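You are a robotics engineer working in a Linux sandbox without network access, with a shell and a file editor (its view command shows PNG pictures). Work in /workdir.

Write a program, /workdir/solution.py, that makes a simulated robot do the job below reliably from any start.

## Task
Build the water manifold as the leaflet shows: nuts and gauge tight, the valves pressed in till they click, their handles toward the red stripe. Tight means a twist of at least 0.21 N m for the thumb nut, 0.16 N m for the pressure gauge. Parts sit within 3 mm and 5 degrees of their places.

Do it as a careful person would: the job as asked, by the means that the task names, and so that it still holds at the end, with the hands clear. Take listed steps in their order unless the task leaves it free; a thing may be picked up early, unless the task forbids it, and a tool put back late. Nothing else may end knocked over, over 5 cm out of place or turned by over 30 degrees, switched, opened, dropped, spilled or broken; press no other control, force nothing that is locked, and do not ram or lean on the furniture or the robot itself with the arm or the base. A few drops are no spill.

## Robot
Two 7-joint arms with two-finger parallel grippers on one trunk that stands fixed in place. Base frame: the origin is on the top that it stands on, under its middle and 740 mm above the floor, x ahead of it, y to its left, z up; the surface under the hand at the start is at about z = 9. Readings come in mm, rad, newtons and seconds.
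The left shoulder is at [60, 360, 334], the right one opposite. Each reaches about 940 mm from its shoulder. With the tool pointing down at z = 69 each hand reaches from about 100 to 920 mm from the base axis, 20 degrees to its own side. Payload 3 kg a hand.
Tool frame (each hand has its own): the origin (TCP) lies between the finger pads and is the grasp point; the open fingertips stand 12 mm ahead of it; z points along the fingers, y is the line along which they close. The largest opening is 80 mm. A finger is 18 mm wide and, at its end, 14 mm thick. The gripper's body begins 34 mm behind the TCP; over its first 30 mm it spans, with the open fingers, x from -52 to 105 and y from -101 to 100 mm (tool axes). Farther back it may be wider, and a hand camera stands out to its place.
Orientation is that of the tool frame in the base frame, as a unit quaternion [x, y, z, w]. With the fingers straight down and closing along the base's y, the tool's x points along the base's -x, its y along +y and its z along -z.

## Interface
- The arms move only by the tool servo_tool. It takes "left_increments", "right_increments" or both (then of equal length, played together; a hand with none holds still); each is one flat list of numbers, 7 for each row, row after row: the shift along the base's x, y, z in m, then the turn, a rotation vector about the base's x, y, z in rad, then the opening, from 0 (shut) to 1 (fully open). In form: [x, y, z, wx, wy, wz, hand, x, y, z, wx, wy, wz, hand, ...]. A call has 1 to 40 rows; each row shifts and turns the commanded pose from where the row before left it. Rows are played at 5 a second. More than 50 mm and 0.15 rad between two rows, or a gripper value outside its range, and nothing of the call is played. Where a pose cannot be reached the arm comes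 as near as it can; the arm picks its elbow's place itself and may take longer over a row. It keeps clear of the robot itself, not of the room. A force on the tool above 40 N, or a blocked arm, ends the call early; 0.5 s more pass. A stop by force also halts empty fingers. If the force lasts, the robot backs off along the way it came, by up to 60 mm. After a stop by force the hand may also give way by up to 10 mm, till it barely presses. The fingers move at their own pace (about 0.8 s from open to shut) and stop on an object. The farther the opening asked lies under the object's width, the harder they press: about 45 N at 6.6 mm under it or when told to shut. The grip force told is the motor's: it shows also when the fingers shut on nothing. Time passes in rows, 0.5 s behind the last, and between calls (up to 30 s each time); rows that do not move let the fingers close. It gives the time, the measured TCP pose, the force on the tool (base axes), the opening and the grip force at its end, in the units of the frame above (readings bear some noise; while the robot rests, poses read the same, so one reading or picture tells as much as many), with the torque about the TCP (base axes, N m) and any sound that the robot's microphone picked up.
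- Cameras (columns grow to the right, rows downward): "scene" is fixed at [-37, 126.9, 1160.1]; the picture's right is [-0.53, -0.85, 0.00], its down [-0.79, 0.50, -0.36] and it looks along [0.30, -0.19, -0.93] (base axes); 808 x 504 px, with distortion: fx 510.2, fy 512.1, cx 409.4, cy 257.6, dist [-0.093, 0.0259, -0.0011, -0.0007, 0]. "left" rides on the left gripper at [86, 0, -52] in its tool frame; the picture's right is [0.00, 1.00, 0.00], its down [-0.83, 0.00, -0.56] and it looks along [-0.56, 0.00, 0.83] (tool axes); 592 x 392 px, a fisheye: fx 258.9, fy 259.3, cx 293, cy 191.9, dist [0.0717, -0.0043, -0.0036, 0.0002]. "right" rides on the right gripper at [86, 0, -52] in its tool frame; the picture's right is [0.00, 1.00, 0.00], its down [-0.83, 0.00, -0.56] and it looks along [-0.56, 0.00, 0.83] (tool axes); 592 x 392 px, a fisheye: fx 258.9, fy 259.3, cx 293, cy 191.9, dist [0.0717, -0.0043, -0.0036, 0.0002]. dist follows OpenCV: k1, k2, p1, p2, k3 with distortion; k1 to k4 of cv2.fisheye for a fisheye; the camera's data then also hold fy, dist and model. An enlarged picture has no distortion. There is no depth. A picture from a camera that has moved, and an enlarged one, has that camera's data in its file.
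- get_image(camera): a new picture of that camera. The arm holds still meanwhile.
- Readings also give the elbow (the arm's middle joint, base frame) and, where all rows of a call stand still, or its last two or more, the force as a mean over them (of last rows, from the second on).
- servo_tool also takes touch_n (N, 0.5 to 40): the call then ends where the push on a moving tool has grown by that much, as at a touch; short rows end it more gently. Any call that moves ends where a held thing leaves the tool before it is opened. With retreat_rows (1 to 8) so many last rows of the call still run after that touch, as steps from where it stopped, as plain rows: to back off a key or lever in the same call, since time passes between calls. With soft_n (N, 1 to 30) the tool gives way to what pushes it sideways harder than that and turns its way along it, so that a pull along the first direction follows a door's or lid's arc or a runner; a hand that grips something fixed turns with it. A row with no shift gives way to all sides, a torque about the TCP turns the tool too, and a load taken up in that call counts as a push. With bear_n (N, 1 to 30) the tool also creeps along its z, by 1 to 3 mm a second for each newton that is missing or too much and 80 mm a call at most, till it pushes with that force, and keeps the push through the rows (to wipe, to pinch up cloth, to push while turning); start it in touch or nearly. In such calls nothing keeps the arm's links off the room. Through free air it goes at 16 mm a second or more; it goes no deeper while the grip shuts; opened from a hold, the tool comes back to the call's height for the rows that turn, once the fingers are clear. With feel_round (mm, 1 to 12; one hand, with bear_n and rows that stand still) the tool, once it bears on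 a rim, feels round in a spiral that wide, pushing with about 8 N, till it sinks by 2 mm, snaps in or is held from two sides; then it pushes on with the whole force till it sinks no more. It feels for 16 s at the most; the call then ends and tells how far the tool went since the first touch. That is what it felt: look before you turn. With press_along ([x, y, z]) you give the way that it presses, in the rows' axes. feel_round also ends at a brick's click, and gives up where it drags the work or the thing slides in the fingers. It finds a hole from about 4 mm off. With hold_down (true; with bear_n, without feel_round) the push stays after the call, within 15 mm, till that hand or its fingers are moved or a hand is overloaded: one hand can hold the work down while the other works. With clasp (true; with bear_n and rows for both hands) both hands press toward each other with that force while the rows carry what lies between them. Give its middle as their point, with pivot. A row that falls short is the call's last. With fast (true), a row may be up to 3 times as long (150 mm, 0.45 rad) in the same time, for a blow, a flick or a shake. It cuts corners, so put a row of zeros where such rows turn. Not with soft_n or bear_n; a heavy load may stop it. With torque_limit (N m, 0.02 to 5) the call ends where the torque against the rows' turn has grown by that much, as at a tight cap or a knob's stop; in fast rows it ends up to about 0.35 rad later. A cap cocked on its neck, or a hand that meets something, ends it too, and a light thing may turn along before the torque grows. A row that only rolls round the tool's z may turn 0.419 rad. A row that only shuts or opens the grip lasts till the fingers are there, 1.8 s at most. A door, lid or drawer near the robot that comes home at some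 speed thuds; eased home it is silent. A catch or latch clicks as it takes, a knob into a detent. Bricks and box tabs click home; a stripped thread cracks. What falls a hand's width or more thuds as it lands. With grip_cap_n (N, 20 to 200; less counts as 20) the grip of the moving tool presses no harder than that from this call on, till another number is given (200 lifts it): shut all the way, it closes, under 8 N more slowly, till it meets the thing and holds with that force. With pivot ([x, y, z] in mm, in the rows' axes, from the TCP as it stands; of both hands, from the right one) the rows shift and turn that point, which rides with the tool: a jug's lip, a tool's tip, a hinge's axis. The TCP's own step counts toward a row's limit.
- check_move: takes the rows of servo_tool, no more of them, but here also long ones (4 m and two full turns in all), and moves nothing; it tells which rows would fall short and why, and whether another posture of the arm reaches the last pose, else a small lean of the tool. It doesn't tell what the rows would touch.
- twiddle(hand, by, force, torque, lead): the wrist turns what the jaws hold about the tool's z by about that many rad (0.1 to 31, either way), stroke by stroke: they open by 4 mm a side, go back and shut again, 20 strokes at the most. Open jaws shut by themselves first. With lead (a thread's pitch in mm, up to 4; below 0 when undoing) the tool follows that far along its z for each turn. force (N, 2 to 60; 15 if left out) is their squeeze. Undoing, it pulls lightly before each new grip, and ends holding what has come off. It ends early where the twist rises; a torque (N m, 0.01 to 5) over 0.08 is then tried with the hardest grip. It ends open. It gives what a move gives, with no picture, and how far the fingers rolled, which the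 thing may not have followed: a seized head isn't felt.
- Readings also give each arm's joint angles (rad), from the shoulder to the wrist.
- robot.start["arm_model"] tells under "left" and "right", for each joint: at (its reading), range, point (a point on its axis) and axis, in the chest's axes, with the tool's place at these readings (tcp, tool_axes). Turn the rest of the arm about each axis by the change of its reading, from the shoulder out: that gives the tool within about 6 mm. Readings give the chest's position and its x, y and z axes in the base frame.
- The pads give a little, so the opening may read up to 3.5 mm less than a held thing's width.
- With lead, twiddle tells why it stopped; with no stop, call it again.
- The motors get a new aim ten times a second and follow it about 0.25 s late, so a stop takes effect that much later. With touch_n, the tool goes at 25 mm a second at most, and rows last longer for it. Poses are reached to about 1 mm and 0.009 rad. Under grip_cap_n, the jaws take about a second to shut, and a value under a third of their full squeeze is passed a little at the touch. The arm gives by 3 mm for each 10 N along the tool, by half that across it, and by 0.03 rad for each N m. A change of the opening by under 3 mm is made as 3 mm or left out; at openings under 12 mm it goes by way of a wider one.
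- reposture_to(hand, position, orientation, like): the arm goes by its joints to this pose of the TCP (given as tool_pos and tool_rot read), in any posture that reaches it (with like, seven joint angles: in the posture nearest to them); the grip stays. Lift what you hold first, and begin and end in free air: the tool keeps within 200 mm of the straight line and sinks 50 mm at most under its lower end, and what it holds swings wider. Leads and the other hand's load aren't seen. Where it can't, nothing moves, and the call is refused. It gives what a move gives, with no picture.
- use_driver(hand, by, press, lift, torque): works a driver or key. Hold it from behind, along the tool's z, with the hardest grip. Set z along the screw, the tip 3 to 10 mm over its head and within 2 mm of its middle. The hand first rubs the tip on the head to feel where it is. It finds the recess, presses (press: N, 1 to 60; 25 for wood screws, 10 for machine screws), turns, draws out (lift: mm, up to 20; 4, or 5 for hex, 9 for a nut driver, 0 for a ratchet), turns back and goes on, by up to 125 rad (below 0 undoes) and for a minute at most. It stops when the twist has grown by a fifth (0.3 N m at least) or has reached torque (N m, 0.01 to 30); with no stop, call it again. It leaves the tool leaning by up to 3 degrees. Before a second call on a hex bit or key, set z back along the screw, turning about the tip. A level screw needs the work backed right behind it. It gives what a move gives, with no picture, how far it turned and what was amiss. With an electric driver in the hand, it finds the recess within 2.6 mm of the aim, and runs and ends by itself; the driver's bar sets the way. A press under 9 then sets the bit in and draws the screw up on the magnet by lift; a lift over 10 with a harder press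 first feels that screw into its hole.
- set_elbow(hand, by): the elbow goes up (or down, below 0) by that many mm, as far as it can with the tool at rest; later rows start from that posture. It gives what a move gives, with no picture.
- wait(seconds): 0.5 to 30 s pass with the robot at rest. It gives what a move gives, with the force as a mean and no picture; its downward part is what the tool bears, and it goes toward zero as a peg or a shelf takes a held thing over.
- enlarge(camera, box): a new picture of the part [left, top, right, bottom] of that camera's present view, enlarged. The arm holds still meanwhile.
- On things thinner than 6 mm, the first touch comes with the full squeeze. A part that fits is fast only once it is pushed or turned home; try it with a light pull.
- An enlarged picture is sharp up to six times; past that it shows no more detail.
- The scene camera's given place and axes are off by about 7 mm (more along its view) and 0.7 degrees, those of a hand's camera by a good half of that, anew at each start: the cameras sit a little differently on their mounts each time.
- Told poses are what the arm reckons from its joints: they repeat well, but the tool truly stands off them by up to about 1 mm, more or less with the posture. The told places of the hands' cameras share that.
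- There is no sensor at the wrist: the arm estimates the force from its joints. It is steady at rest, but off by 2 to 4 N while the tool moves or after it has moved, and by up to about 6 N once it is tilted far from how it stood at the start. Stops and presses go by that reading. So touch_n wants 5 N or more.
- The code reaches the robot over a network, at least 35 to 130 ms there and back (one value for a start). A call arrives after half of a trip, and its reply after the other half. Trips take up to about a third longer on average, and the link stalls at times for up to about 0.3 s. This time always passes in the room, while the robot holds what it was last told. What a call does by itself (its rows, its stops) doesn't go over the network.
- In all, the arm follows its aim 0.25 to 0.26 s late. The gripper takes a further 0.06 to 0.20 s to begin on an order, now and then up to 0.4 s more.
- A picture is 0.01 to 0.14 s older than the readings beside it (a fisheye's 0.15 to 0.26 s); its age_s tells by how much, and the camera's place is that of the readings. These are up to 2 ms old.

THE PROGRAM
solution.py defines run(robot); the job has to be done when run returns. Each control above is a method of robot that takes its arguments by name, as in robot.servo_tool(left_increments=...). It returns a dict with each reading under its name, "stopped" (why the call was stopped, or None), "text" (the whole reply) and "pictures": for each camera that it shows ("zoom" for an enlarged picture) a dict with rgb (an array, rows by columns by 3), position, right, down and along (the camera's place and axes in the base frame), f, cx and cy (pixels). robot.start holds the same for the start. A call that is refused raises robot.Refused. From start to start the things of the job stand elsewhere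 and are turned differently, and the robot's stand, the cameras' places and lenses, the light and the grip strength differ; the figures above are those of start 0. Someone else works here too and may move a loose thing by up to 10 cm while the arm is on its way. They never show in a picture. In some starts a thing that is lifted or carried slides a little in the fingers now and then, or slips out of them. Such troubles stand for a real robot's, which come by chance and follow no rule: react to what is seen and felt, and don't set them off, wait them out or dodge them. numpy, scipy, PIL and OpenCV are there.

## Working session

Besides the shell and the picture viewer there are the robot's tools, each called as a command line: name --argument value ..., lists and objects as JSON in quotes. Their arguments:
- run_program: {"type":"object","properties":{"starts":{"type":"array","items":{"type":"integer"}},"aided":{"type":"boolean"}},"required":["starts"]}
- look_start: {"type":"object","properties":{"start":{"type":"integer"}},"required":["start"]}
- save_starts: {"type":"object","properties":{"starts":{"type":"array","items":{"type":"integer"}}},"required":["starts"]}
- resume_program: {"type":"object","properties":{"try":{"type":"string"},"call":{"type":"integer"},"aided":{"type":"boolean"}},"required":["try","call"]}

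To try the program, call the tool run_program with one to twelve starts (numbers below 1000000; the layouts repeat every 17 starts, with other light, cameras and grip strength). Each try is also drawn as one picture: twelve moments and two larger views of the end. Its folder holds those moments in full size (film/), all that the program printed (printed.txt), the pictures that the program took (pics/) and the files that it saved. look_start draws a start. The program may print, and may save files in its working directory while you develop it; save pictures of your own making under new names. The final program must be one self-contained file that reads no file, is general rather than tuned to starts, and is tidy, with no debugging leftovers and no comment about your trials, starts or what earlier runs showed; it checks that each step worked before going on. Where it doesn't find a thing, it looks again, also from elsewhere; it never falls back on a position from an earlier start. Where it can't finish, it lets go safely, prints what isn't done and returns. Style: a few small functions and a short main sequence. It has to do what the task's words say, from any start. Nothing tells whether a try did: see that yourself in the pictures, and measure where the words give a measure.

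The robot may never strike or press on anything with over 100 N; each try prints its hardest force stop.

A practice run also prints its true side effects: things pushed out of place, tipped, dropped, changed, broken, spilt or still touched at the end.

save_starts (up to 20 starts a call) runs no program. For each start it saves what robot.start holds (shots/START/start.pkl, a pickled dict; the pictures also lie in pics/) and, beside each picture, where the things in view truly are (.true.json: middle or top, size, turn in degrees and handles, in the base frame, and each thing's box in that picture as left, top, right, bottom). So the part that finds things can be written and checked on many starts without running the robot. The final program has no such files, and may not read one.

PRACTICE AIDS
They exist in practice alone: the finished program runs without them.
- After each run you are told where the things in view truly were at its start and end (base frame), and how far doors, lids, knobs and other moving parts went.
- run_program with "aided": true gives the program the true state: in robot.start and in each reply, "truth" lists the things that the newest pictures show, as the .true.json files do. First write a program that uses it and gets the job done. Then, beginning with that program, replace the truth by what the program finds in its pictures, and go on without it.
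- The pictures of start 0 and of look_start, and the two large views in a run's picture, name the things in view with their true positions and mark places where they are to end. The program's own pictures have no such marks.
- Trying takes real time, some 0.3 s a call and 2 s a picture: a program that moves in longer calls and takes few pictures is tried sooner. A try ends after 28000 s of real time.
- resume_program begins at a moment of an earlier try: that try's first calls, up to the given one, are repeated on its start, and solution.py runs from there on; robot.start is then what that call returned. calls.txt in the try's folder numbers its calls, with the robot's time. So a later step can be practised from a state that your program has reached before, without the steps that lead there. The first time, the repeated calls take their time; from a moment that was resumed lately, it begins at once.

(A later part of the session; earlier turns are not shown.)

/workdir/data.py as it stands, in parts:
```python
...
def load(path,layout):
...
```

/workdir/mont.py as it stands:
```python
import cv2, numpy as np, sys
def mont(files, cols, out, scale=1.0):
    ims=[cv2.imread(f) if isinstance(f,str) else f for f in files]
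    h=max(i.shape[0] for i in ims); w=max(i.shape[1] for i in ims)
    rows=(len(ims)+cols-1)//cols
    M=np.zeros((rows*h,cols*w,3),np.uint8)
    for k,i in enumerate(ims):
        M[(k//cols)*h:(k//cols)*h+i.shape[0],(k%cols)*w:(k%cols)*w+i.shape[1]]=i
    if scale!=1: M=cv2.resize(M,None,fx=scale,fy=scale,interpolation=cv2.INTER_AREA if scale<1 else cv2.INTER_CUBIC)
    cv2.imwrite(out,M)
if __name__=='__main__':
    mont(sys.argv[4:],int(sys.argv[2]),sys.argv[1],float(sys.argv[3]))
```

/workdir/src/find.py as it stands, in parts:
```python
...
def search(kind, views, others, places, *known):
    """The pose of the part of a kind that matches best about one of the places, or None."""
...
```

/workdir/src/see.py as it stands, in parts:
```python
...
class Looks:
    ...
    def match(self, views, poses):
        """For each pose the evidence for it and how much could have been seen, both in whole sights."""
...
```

```bash
cd /workdir && export OMP_NUM_THREADS=1 OPENBLAS_NUM_THREADS=1 && cat dev.py && sed -n 205,225p runs/030_start94/calls.txt | cut -c1-250; python3 -c "
import pickle,numpy as np
np.set_printoptions(precision=2,suppress=True)
for k in (42,43):
    d=pickle.load(open('runs/030_start94/v%03d.pkl'%k,'rb')); print(d['q'])
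S=pickle.load(open('runs/030_start94/s0.pkl','rb'))
print(np.array(S['start']['arm_model']['left']['range']))
"
```

```text
import pickle,sys,glob,json,os
for f in ['geom','shapes','view','see','kin','arm','move','find','plan','work','main']:
    if os.path.exists(f'/workdir/src/{f}.py'): exec(compile(open(f'/workdir/src/{f}.py').read(),f,'exec'))
from mont import mont
np.set_printoptions(precision=2,suppress=True,linewidth=160)
def ortho(view,T,xs,ys,res,grid=10):
    """rectified on plane z=0 of T; picture: x up, y left"""
    gx=np.arange(xs[1],xs[0],-res); gy=np.arange(ys[1],ys[0],-res)
    P=np.stack(np.broadcast_arrays(gx[:,None],gy[None,:],0.),-1)
    im=view.sample(view.rgb,view.project(apply(T,P)))[...,::-1].copy()
    if grid:
        o=im.copy()
        for x in np.arange(np.ceil(xs[0]/grid)*grid,xs[1],grid):
            r=int(round((xs[1]-x)/res)); cv2.line(o,(0,r),(im.shape[1],r),(0,255,0),1); cv2.putText(im,'%d'%x,(0,r),0,.35,(0,0,0))
        for y in np.arange(np.ceil(ys[0]/grid)*grid,ys[1],grid):
            c=int(round((ys[1]-y)/res)); cv2.line(o,(c,0),(c,im.shape[0]),(0,255,0),1); cv2.putText(im,'%d'%y,(c-8,10),0,.3,(0,0,0))
        im=cv2.addWeighted(im,.8,o,.2,0)
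    return im
def draw(view,things,others=(),step=1.5,scale=1,im=None):
    if im is None: im=cv2.resize(view.rgb[...,::-1].copy(),None,fx=scale,fy=scale,interpolation=cv2.INTER_CUBIC)
    for k,(shape,T) in enumerate(things):
        p,o,c=visible_outline(view,shape,T,[t for j,t in enumerate(things) if j!=k]+list(others),step)
        if len(p):
            for u in (view.project(apply(T,p))+.5)*scale-.5: cv2.circle(im,(int(u[0]*16),int(u[1]*16)),12,(0,255,0),-1,cv2.LINE_AA,4)
    return im
def loadpic(f):
    p=json.load(open(f[:-4]+'.json')); p['rgb']=cv2.imread(f)[...,::-1].copy(); return p
def note(*a): print("  #",*a)
def err(*a): return ""
def lastrun(s): return sorted(glob.glob(f'/workdir/runs/*_start{s}'))[-1]
_CELLS={}
class FakeRobot:
    class Refused(Exception):pass
    def __init__(s,st): s.start=st
def lv(run,k):
    """view k of a run, with .robot, .d (logged state), .things"""
    d=pickle.load(open(f'{run}/v{k:03d}.pkl','rb')); s=int(run.split('start')[-1])%17
    if s not in _CELLS: _CELLS[s]=Cell(FakeRobot(pickle.load(open(f'/workdir/shots/{s}/start.pkl','rb'))))
    cell=_CELLS[s]; v=View(d['pic'],d['mount']); v.tool=d['tool']; v.d=d
    v.robot=[(hand_shape(round(d['gap']))[:3],d['tool'])]
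    for a,q,g in zip(cell.arms,d['q'],d['gaps']):
        v.robot+=[(BALL,pose(p)) for p in a.chain.links(q[None])[0][:(7 if a.name==d['h'] else 10)]]
        if a.name!=d['h']: v.robot.append((hand_shape(round(g)),a.chain.forward(q[None])[0][0]))
    v.fixed=[(TABLE,np.eye(4)),(POLE,np.eye(4))]+[a.foot for a in cell.arms]+([(PLATE,d['plate']),(WALLS,d['plate'])] if d['plate'] is not None else [])
    v.parts=[(kinds()[n].shape,T) for n,T,p in d['parts'] if T is not None]
    return v
def wire(v,things,im=None,col=(0,255,0),step=2):
    im=v.rgb[...,::-1].copy() if im is None else np.ascontiguousarray(im)
    for solids,T in things:
        for s in solids:
            p,_=s.outline(apply(inv(T),v.T[:3,3]),step)
            for u in v.project(apply(T,p)):
                if abs(u).max()<2000: cv2.circle(im,(int(u[0]+.5),int(u[1]+.5)),0,col,-1)
    return im
def edgepic(v,shape,T,others=(),reach=1.5,step=2,im=None):
    if im is None: im=v.rgb[...,::-1].copy()
    e=find_edges(v,shape,T,list(others)+v.robot,reach,step)
    for p,w,m in zip(v.project(apply(T,e[0])),e[3],misfit(v,e,T)):
        cv2.circle(im,(int(p[0]*16),int(p[1]*16)),10,(0,255,0) if w>.5 and abs(m)<reach/2 else (255,0,255),-1,cv2.LINE_AA,4)
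    return im
def cell_at(run,k,sname='s0'):
    """Cell as at view k of a run"""
    S=pickle.load(open(f'{run}/s0.pkl','rb')); d=pickle.load(open(f'{run}/v{k:03d}.pkl','rb'))
    cell=Cell(FakeRobot(S['start'])); cell.plate=Part(Looks(PLATE,6),d['plate']); cell.unseen.clear()
    cell.fixtures+=[(PLATE,cell.plate.T),(WALLS,cell.plate.T),(BLOCK,S['fix'][0]),(LEAFLET,S['fix'][1])]
    for n,T,pl in d['parts']:
        cell.parts.append(Part(kinds()[n],T)); cell.parts[-1].step=pl; cell.parts[-1].tries=1
    for a,q,g,m in zip(cell.arms,d['q'],d['gaps'],S['arms']):
        setq(a,q,g); a.mount=m[0]
        if a.name==d['h'] and d['load']:
            c=[p for p in cell.parts if p.kind.name==d['load'] and not p.step]
            a.load=c[0] if len(c)==1 else cell.parts[d['li']] if 'li' in d else c[0]; a.hold=d['hold']; a.width=g
    return cell
def setq(a,q,g=None):
    T=a.chain.forward(np.array(q)[None])[0][0]
    a.readings.update({a.name+'_joint angles':list(q),a.name+'_tool_pos':list(T[:3,3]),a.name+'_tool_rot':list(Rotation.from_matrix(T[:3,:3]).as_quat())})
    if g is not None: a.readings[a.name+'_finger_gap']=g
def nviews(run): return len(glob.glob(run+'/v*.pkl'))
def goals_of(cell,step):
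    base=next((p for p in cell.parts if p.kind.name==step.base),cell.plate)
    return base.T@step.seat@kinds()[step.name].turns
def tname(cell,solids):
    for n in ('TABLE','POLE','PLATE','WALLS','BLOCK','LEAFLET','FOOT','BALL'):
        if solids is globals()[n]: return n
    return next((k.name for k in kinds().values() if k.shape is solids),'other')
def why(cell,shape,T,things,lim=4):
    out=[]
    for solids,U in things:
        for i,a in enumerate(shape):
            for j,b in enumerate(solids):
                g=gaps([a],T,[([b],U)])[0]
                if g<lim: out.append(f'h{i}-{tname(cell,solids)}{j}:{g:.1f}')
    return ' '.join(out)
def views_before(run,word):
    """index of the last view before each log line containing word"""
    k=None; out=[]
    for l in open(run+'/log.txt'):
        if ' get_im ' in l or ' enlarg ' in l: k=int(l.split()[-1])
        if word in l and k not in out: out.append(k)
    return out
LOGH=[]
def swings(run):
    out=[]
    if not os.path.exists(run+'/swings.pkl'): return out
    with open(run+'/swings.pkl','rb') as f:
        while True:
            try: out.append(pickle.load(f))
            except EOFError: return out
205 437.2 s reposture_to
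206 438.3 s wait
207 438.3 s get_image
208 441.4 s reposture_to
209 442.4 s wait
210 442.5 s get_image
211 458.5 s reposture_to
212 460.8 s reposture_to
213 462.9 s reposture_to
214 463.9 s wait
215 464.0 s get_image
216 468.2 s reposture_to
217 470.1 s reposture_to
218 471.2 s wait
219 471.2 s get_image
220 486.3 s reposture_to
221 488.2 s reposture_to
222 489.3 s wait
223 489.3 s get_image
224 491.2 s reposture_to
225 492.2 s reposture_to
[array([ 0.15,  0.17,  0.62,  2.35, -1.5 ,  0.25, -1.92]), array([ 0.44, -0.07, -0.04,  2.5 ,  0.61,  0.65, -2.41])]
[array([ 0.15,  0.13,  0.63,  2.37, -1.46,  0.24, -1.95]), array([ 0.47,  0.09,  0.  ,  2.47,  0.74,  0.52, -2.51])]
[[-2.86  2.86]
 [-1.73  1.73]
 [-2.86  2.86]
 [ 0.1   3.04]
 [-2.86  2.86]
 [-0.58  3.12]
 [-3.65  2.08]]
```

View /workdir/runs/030_start94/film.png

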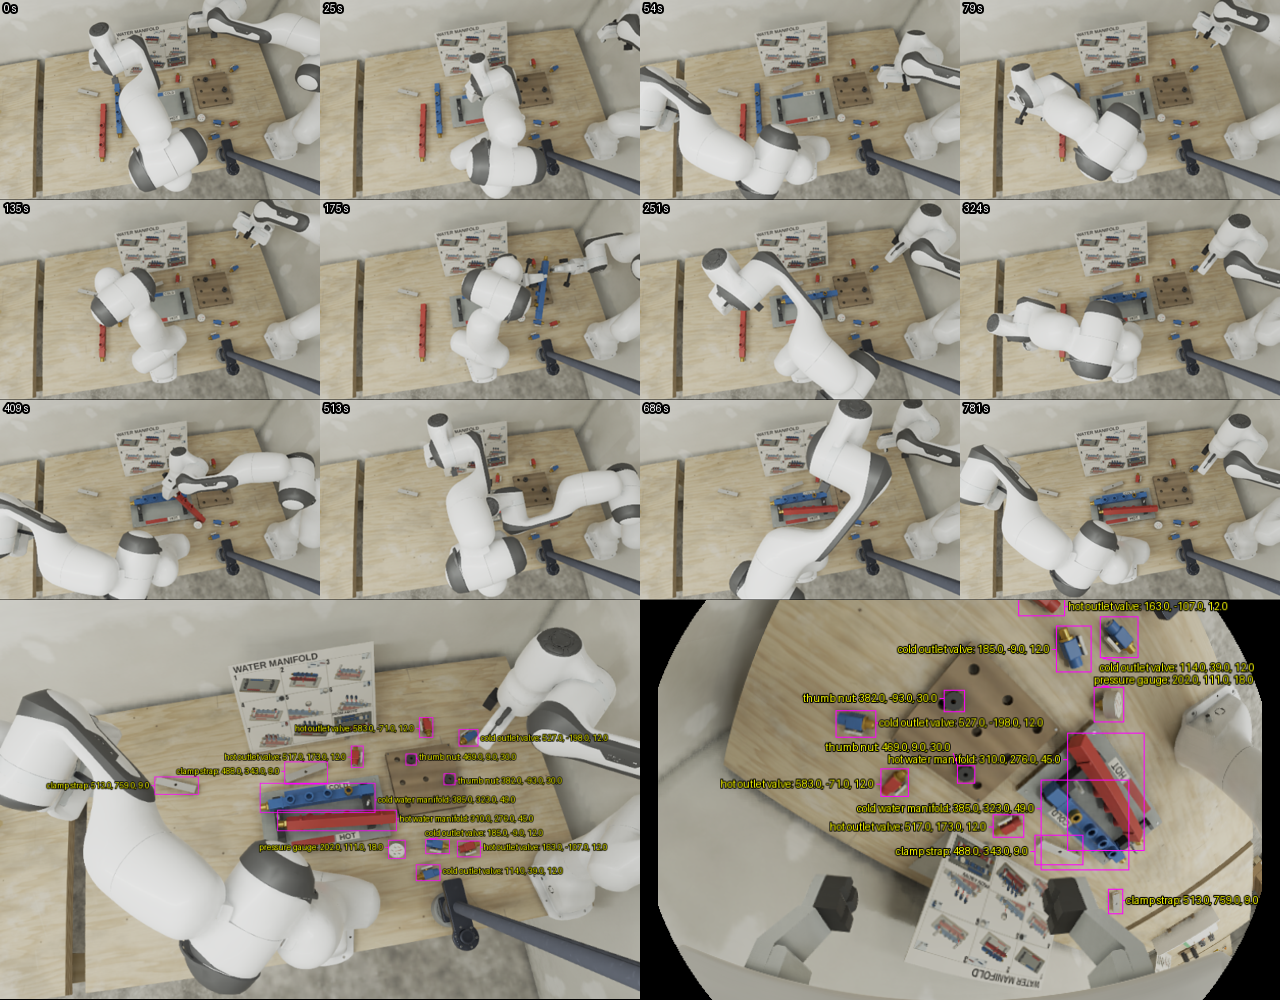

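```bash
cd /workdir && cat > short.py <<'E'
import re,glob,sys,numpy as np
for f in sorted(glob.glob(sys.argv[1]+'/log.txt')):
    last={}
    for l in open(f):
        m=re.match(r'(\d+) (\d+)s/\d+ ([LR]) (\w+) ',l)
        if not m: continue
        vs=re.findall(r'\[([-\d. e]+)\] F',l)
        if not vs: continue
        p=np.array(vs[0].split(),float)
        d=re.search(r'd=\[([-\d. e]+)\]',l)
        if d and m[3] in last and 'stopped' not in l and 'bear_n' not in l and 'pivot' not in l:
            d=np.array(d[1].split(),float)
            e=np.linalg.norm(p-last[m[3]]-d)
            if e>5: print(f.split('/')[1],'short %.0f'%e,re.sub(' +',' ',l)[:200].strip())
        last[m[3]]=p
E
python3 short.py 'runs/02[6-9]_start*'; python3 short.py 'runs/030_start*'; sed -n 180,188p runs/030_start94/calls.txt
```

```text
026_start35 short 6 362 844s/1299 R servo_ {'touch_n': 9} d=[0. 0. 6.] [340.7 174.2 86.9] F [ 4.1 8.5 -4.1] gap 31.1
026_start36 short 6 450 1154s/1604 L servo_ {'touch_n': 9} d=[0. 0. 6.] [ 335.7 -125.5 99.1] F [ 1. -5.9 -0.1] gap 49.1
026_start37 short 6 249 451s/749 R servo_ {'touch_n': 9} d=[0. 0. 6.] [290. 194.9 87. ] F [-0.7 3.9 -6.8] gap 30.4
026_start39 short 16 566 1397s/1871 L servo_ {'touch_n': 30} d=[ -0.59 -0.57 -21.86] [ 384.4 -211.1 124.4] F [ 0.7 6. 29.7] gap 20.8 heard: snap
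026_start39 short 16 568 1402s/1876 L servo_ d=[-11.39 11.25 57.82] [ 371.9 -198.7 166.1] F [ 2. -0.5 1.2] gap 28.0
026_start39 short 13 757 1765s/2365 L servo_ {'touch_n': 30} d=[ -0.83 1.21 -15.63] [ 295.2 -211.2 124.3] F [-1.1 6.8 36.3] gap 20.8 heard: snap
026_start39 short 18 759 1769s/2370 L servo_ d=[-0.12 0.24 60. ] [ 293.1 -207.7 166.7] F [ 1.7 -1. -0.1] gap 28.0
026_start42 short 25 152 288s/529 R servo_ {'touch_n': 8} d=[ -9.68 -5.08 -39.12] [222.7 334.9 61.3] F [-1.2 -0.8 0.3] gap 37.0
026_start42 short 45 153 288s/530 R servo_ {'touch_n': 8} d=[-10.18 -5.27 -43.64] [222.8 334.9 61.3] F [-1.2 -0.9 0.1] gap 37.0
026_start42 short 13 718 1755s/2344 R servo_ {'touch_n': 8} d=[-14.25 1.83 -14.01] [ 170.1 -432.1 27.3] F [-1.8 1.6 -0.3] gap 78.5
026_start42 short 13 740 1808s/2409 R servo_ {'touch_n': 8} d=[-13.95 2.4 -14.93] [ 169.9 -431.5 27.1] F [-0.6 1. -0.3] gap 78.5
026_start42 short 13 802 1961s/2550 R servo_ {'touch_n': 8} d=[-14.23 2.03 -14.46] [ 170. -432. 27.7] F [-1.8 1.9 0.6] gap 78.9
026_start44 short 16 448 1220s/1592 R servo_ {'touch_n': 30} d=[ 0.09 -0.18 -22.94] [386.6 302.1 101.2] F [ -5.9 -10.4 23.7] gap 23.4 heard: snap
026_start44 short 14 450 1224s/1596 R servo_ d=[ 0.12 0.12 60. ] [386.6 301.3 147.4] F [-1.3 1.7 -1.5] gap 30.4
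026_start44 short 16 626 1550s/2040 R servo_ {'touch_n': 30} d=[ 0.21 0.63 -23.22] [295.5 303.2 109.3] F [-3.4 -9.1 25.4] gap 23.1 heard: snap
026_start44 short 14 628 1554s/2044 R servo_ d=[ 0.6 0.24 60. ] [295.7 302. 155.2] F [-0.6 -0.2 -1.5] gap 30.2
026_start45 short 16 451 1186s/1513 R servo_ {'touch_n': 30} d=[ -0.06 -0. -23.02] [385.3 345.4 102.1] F [ -5.5 -14.1 23. ] gap 23.2 heard: snap
026_start45 short 15 453 1190s/1517 R servo_ d=[ 0. 0. 60.] [385.7 345. 147.5] F [ 0.4 -0.6 0.4] gap 30.4
026_start45 short 16 568 1393s/1809 R servo_ {'touch_n': 30} d=[ 0.24 -1.05 -20.13] [289.2 402.2 101.5] F [-3.6 -8.9 26.9] gap 36.0 heard: snap
026_start45 short 17 570 1397s/1813 R servo_ d=[ 1.35 -15.48 57.95] [290.8 385.1 142.6] F [ 0.4 -0.1 0.3] gap 43.2
026_start50 short 6 374 964s/1341 R servo_ {'touch_n': 9} d=[0. 0. 6.] [384.9 126.6 97.5] F [-0.6 4.2 -6.8] gap 50.1
027_start51 short 6 358 1019s/1209 L servo_ {'touch_n': 9} d=[0. 0. 6.] [ 385.3 -173.1 99.4] F [ 0.8 -3.6 -9.6] gap 49.4
027_start57 short 6 228 397s/561 R servo_ {'touch_n': 9} d=[0. 0. 6.] [339.1 244.8 86. ] F [-0.2 5.8 -3.5] gap 30.5
027_start59 short 13 631 1519s/1810 R servo_ {'touch_n': 8} d=[-13.35 1.55 -14.41] [ 170.3 -432. 27.2] F [-2. 1.8 -2.6] gap 78.7
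027_start59 short 13 659 1568s/1852 R servo_ {'touch_n': 8} d=[-14.8 1.34 -14.38] [ 170. -432. 27.3] F [-1.4 1.6 -1.7] gap 78.7
027_start59 short 12 760 1735s/2037 R servo_ {'touch_n': 8} d=[-14.93 2.28 -14.76] [ 169.6 -432.3 26.4] F [-1.9 0.7 -1.6] gap 79.4
027_start59 short 37 809 1822s/2113 R servo_ {'touch_n': 8} d=[ -9.91 0.41 -38.63] [ 179. -432.6 75.1] F [-1.4 0.9 -1.5] gap 79.4
027_start59 short 57 810 1823s/2114 R servo_ {'touch_n': 8} d=[-15.14 1.15 -55.06] [ 179. -432.5 75.2] F [-1.3 0.8 -1.6] gap 79.4
027_start59 short 21 833 1859s/2144 R servo_ {'touch_n': 8} d=[-15. 1.1 -14.91] [ 170.3 -431.8 33. ] F [-0.7 0.3 -1.5] gap 79.4
027_start59 short 21 907 1984s/2247 R servo_ {'touch_n': 8} d=[-14.7 0.69 -14.95] [ 170.1 -431.4 33. ] F [-1.2 0. -2.4] gap 78.7
027_start60 short 38 171 341s/527 L servo_ d=[-39.53 17.25 41.71] [288.6 -12.1 252.7] F [0.7 1. 0.5] gap 41.3
027_start60 short 16 740 1747s/2152 R servo_ {'touch_n': 30} d=[ -0.52 0.49 -23.71] [294.7 402.3 101.8] F [ -4.1 -13.4 22.9] gap 23.5 heard: snap
027_start60 short 14 742 1751s/2155 R servo_ d=[ 1.32 0.37 59.98] [295.3 402.9 147.9] F [ 1.2 0.2 -0.8] gap 30.4
027_start62 short 16 730 1663s/1910 R servo_ {'touch_n': 30} d=[ 0.09 0.03 -24.01] [295.4 402.1 102.3] F [ -3.5 -14.2 27.3] gap 23.3 heard: snap | hardest press of base, trunk or arm so far: 36 N
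027_start62 short 16 732 1667s/1913 R servo_ d=[ 0.48 0. 60. ] [296. 402.3 146.6] F [0.1 1.2 1.6] gap 30.3 hardest press of base, trunk or arm so far: 36 N
027_start63 short 15 738 1731s/2137 R servo_ {'touch_n': 30} d=[ -0.7 -0.42 -22.94] [289. 346.2 101.7] F [ -2.4 -13. 24.6] gap 35.5 heard: snap
027_start63 short 30 740 1735s/2140 R servo_ d=[-0.41 15.81 57.88] [287.2 356.7 129.7] F [-0.5 0.1 -0.2] gap 42.5
027_start63 short 11 744 1741s/2148 R servo_ {'touch_n': 12} d=[ 0. 0. 50.] [312.1 329. 187.1] F [ 0.2 -0.7 0.3] gap 42.2
027_start66 short 6 258 446s/601 R servo_ {'touch_n': 9} d=[0. 0. 6.] [339.9 45.2 86.3] F [ 0.9 3.9 -7.8] gap 30.4 head pan, tilt: [-0.15, 1.089]
027_start67 short 15 426 1182s/1417 R servo_ {'touch_n': 30} d=[ -0.16 -1.19 -19.52] [386.3 301.7 101.9] F [ -3.5 -10.1 25.7] gap 23.5 heard: snap
027_start67 short 15 428 1186s/1420 R servo_ d=[ 0.36 -0.36 60. ] [386.3 299.9 146.5] F [ 0.8 -1.2 0.1] gap 30.5
029_start69 short 16 542 1382s/2192 R servo_ {'touch_n': 30} d=[ -0.75 -0.07 -24.14] [288.8 403. 102.5] F [-0.5 -6.5 24.2] gap 35.6 heard: snap
029_start69 short 16 544 1386s/2197 R servo_ d=[ -0.32 -15.89 57.86] [288. 386.8 144.7] F [ 2.3 -1.1 0.8] gap 42.8
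029_start75 short 15 690 1671s/2648 L servo_ d=[0. 0. 0.] [117.2 -75.6 34.5] F [ 1.8 -1.3 2.9] gap 22.9
029_start76 short 6 383 1033s/1611 R servo_ {'touch_n': 9} d=[0. 0. 6.] [ 385.6 -173.1 98.9] F [ 1.5 0.8 -1.8] gap 49.1
029_start77 short 15 624 1639s/2563 R servo_ {'touch_n': 30} d=[ -0.4 -0.22 -22.88] [386.9 289.4 104.9] F [ -5.5 -11.9 22.2] gap 23.5 heard: snap
029_start77 short 14 626 1643s/2568 R servo_ d=[-0.6 0.6 59.99] [385.6 290.1 151.3] F [-1.4 0.1 -0.6] gap 30.4
029_start77 short 16 681 1755s/2746 R servo_ {'touch_n': 30} d=[ -0.44 -1.09 -20.04] [290.4 402.5 100.4] F [-5.7 -7. 26.3] gap 35.9 heard: snap
029_start77 short 17 683 1758s/2751 R servo_ d=[ -0.11 -15.56 57.95] [290. 384.8 141.9] F [-1.3 -1.6 1.6] gap 43.0
029_start80 short 57 147 286s/604 L servo_ d=[0. 0. 0.] [293.4 855. 89.7] F [ 1. 0.3 -2. ] gap 0.0
029_start80 short 15 627 1530s/2369 R servo_ {'touch_n': 30} d=[ -0.07 0.28 -23.83] [389.3 289.9 107.3] F [ -6.3 -12.9 22.7] gap 23.1 heard: snap
029_start80 short 14 629 1534s/2373 R servo_ d=[ 1.32 0. 59.99] [389.6 289.9 153.5] F [ 0.1 0.1 -0.4] gap 30.3
029_start80 short 16 735 1732s/2693 R servo_ {'touch_n': 30} d=[ 0.4 -0.78 -20.21] [288. 401.3 105. ] F [ -3.8 -11.7 25.3] gap 35.4 heard: snap
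029_start80 short 16 737 1736s/2698 R servo_ d=[ -0.86 -15.48 57.96] [286.7 385.1 146.8] F [-0.4 -0.2 -1.1] gap 42.5
030_start83 short 17 426 1204s/1929 R servo_ d=[0. 0. 0.] [ 564.9 -405.4 48.3] F [ 1.3 0.3 -1.6] gap 0.0
030_start84 short 6 354 1006s/1676 R servo_ {'touch_n': 9} d=[0. 0. 6.] [385.2 126.8 100.9] F [ 0.8 0.3 -7.7] gap 49.0
030_start84 short 15 428 1218s/2009 R servo_ {'touch_n': 30} d=[ -0.28 0.02 -22.78] [387. 301.9 101.4] F [ -4.4 -12.9 23.1] gap 23.5 heard: snap
030_start84 short 12 430 1222s/2014 R servo_ d=[-0.12 -0.12 60. ] [386.2 301.3 149. ] F [-0.8 -1.5 -1.6] gap 30.5
030_start84 short 144 461 1290s/2130 L servo_ d=[0. 0. 0.] [400.4 -7.6 157.9] F [-2.5 0. -3.4] gap 0.0
030_start84 short 15 713 1816s/3050 R servo_ {'touch_n': 30} d=[ -0.52 -1.73 -17.1 ] [295.4 249.4 125.5] F [ -4.9 -11.1 31.3] gap 20.9 heard: snap
030_start84 short 17 715 1820s/3057 R servo_ d=[ 0.26 0.25 60. ] [295.2 247.3 168.4] F [-0.7 -2.3 -1.7] gap 27.8
030_start86 short 16 560 1478s/2486 R servo_ {'touch_n': 30} d=[ -0.19 0.5 -19.92] [289.7 402.3 101.2] F [ -5.1 -13.4 24.8] gap 36.0 heard: snap
030_start86 short 16 562 1482s/2491 R servo_ d=[ 0.24 -15.39 57.99] [289.8 386.4 142.6] F [1.3 0.2 0.4] gap 43.0
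030_start87 short 54 490 1410s/2330 R servo_ d=[0. 0. 0.] [ 570.3 -435.7 208.6] F [ 3. -0.4 0. ] gap 0.0
030_start90 short 6 330 944s/1561 L servo_ {'touch_n': 9} d=[0. 0. 6.] [ 385.5 -274.4 99. ] F [ 2.5 -6.3 -5.4] gap 49.3
030_start92 short 6 239 469s/922 R servo_ {'touch_n': 9} d=[0. 0. 6.] [340.7 144.8 85.5] F [-0.7 6.1 -6.2] gap 31.2
030_start94 short 50 184 390s/861 L servo_ d=[-31.88 17.12 47.86] [423.8 -63.7 219.1] F [-1.2 1. -1. ] gap 41.2
030_start94 short 20 188 396s/870 L servo_ {'touch_n': 12} d=[ 0. 0. 50.] [494.9 -9.6 265. ] F [-0.6 1.1 -2.7] gap 41.2
030_start94 short 170 192 412s/912 R servo_ d=[0. 0. 0.] [295.1 374.7 186.2] F [-0.4 0.7 0.2] gap 0.0
030_start96 short 52 139 289s/663 L servo_ d=[-31.96 17.21 47.78] [322.2 -57.7 248.2] F [ 0.1 0.9 -1.1] gap 41.6
030_start96 short 37 531 1478s/2499 L servo_ d=[0. 0. 0.] [376.1 27.8 131.1] F [1.5 2.2 0.9] gap 0.0
030_start96 short 15 759 1934s/3243 R servo_ {'touch_n': 30} d=[ -0.21 -0.2 -23.67] [295.2 345.8 101.7] F [ -4.9 -11.9 23.6] gap 23.5 heard: snap
030_start96 short 13 761 1938s/3248 R servo_ d=[-0. 0.12 60. ] [295.3 345.6 148.5] F [ 1.1 -0.2 -0.2] gap 30.5
030_start97 short 37 137 285s/640 L servo_ d=[-37.35 15.33 44.39] [385.8 58.7 263.3] F [ 0.1 0.4 -0.9] gap 41.1
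030_start97 short 16 542 1438s/2260 R servo_ {'touch_n': 30} d=[ -0.64 0.01 -24.23] [384.7 290.6 106. ] F [ -4. -11.8 26. ] gap 23.5 heard: snap
030_start97 short 14 544 1442s/2264 R servo_ d=[-1.08 -0.36 59.99] [382.8 289.4 151.6] F [-0.9 -0.5 -0.9] gap 30.3
030_start97 short 14 599 1568s/2516 R servo_ {'touch_n': 30} d=[ 0.19 -1.29 -17.25] [296.3 400.4 123.2] F [-6.5 -8.4 30.3] gap 21.1 heard: snap
030_start97 short 21 601 1572s/2523 R servo_ d=[ 8.1 -14.14 57.75] [304.3 384.2 160.4] F [-1.9 -1.4 -1.6] gap 27.9
180 384.5 s servo_tool
181 385.9 s servo_tool
182 387.2 s servo_tool
183 389.3 s servo_tool
184 390.2 s servo_tool
185 391.2 s wait
186 391.3 s get_image
187 393.7 s reposture_to
188 395.9 s servo_tool
```

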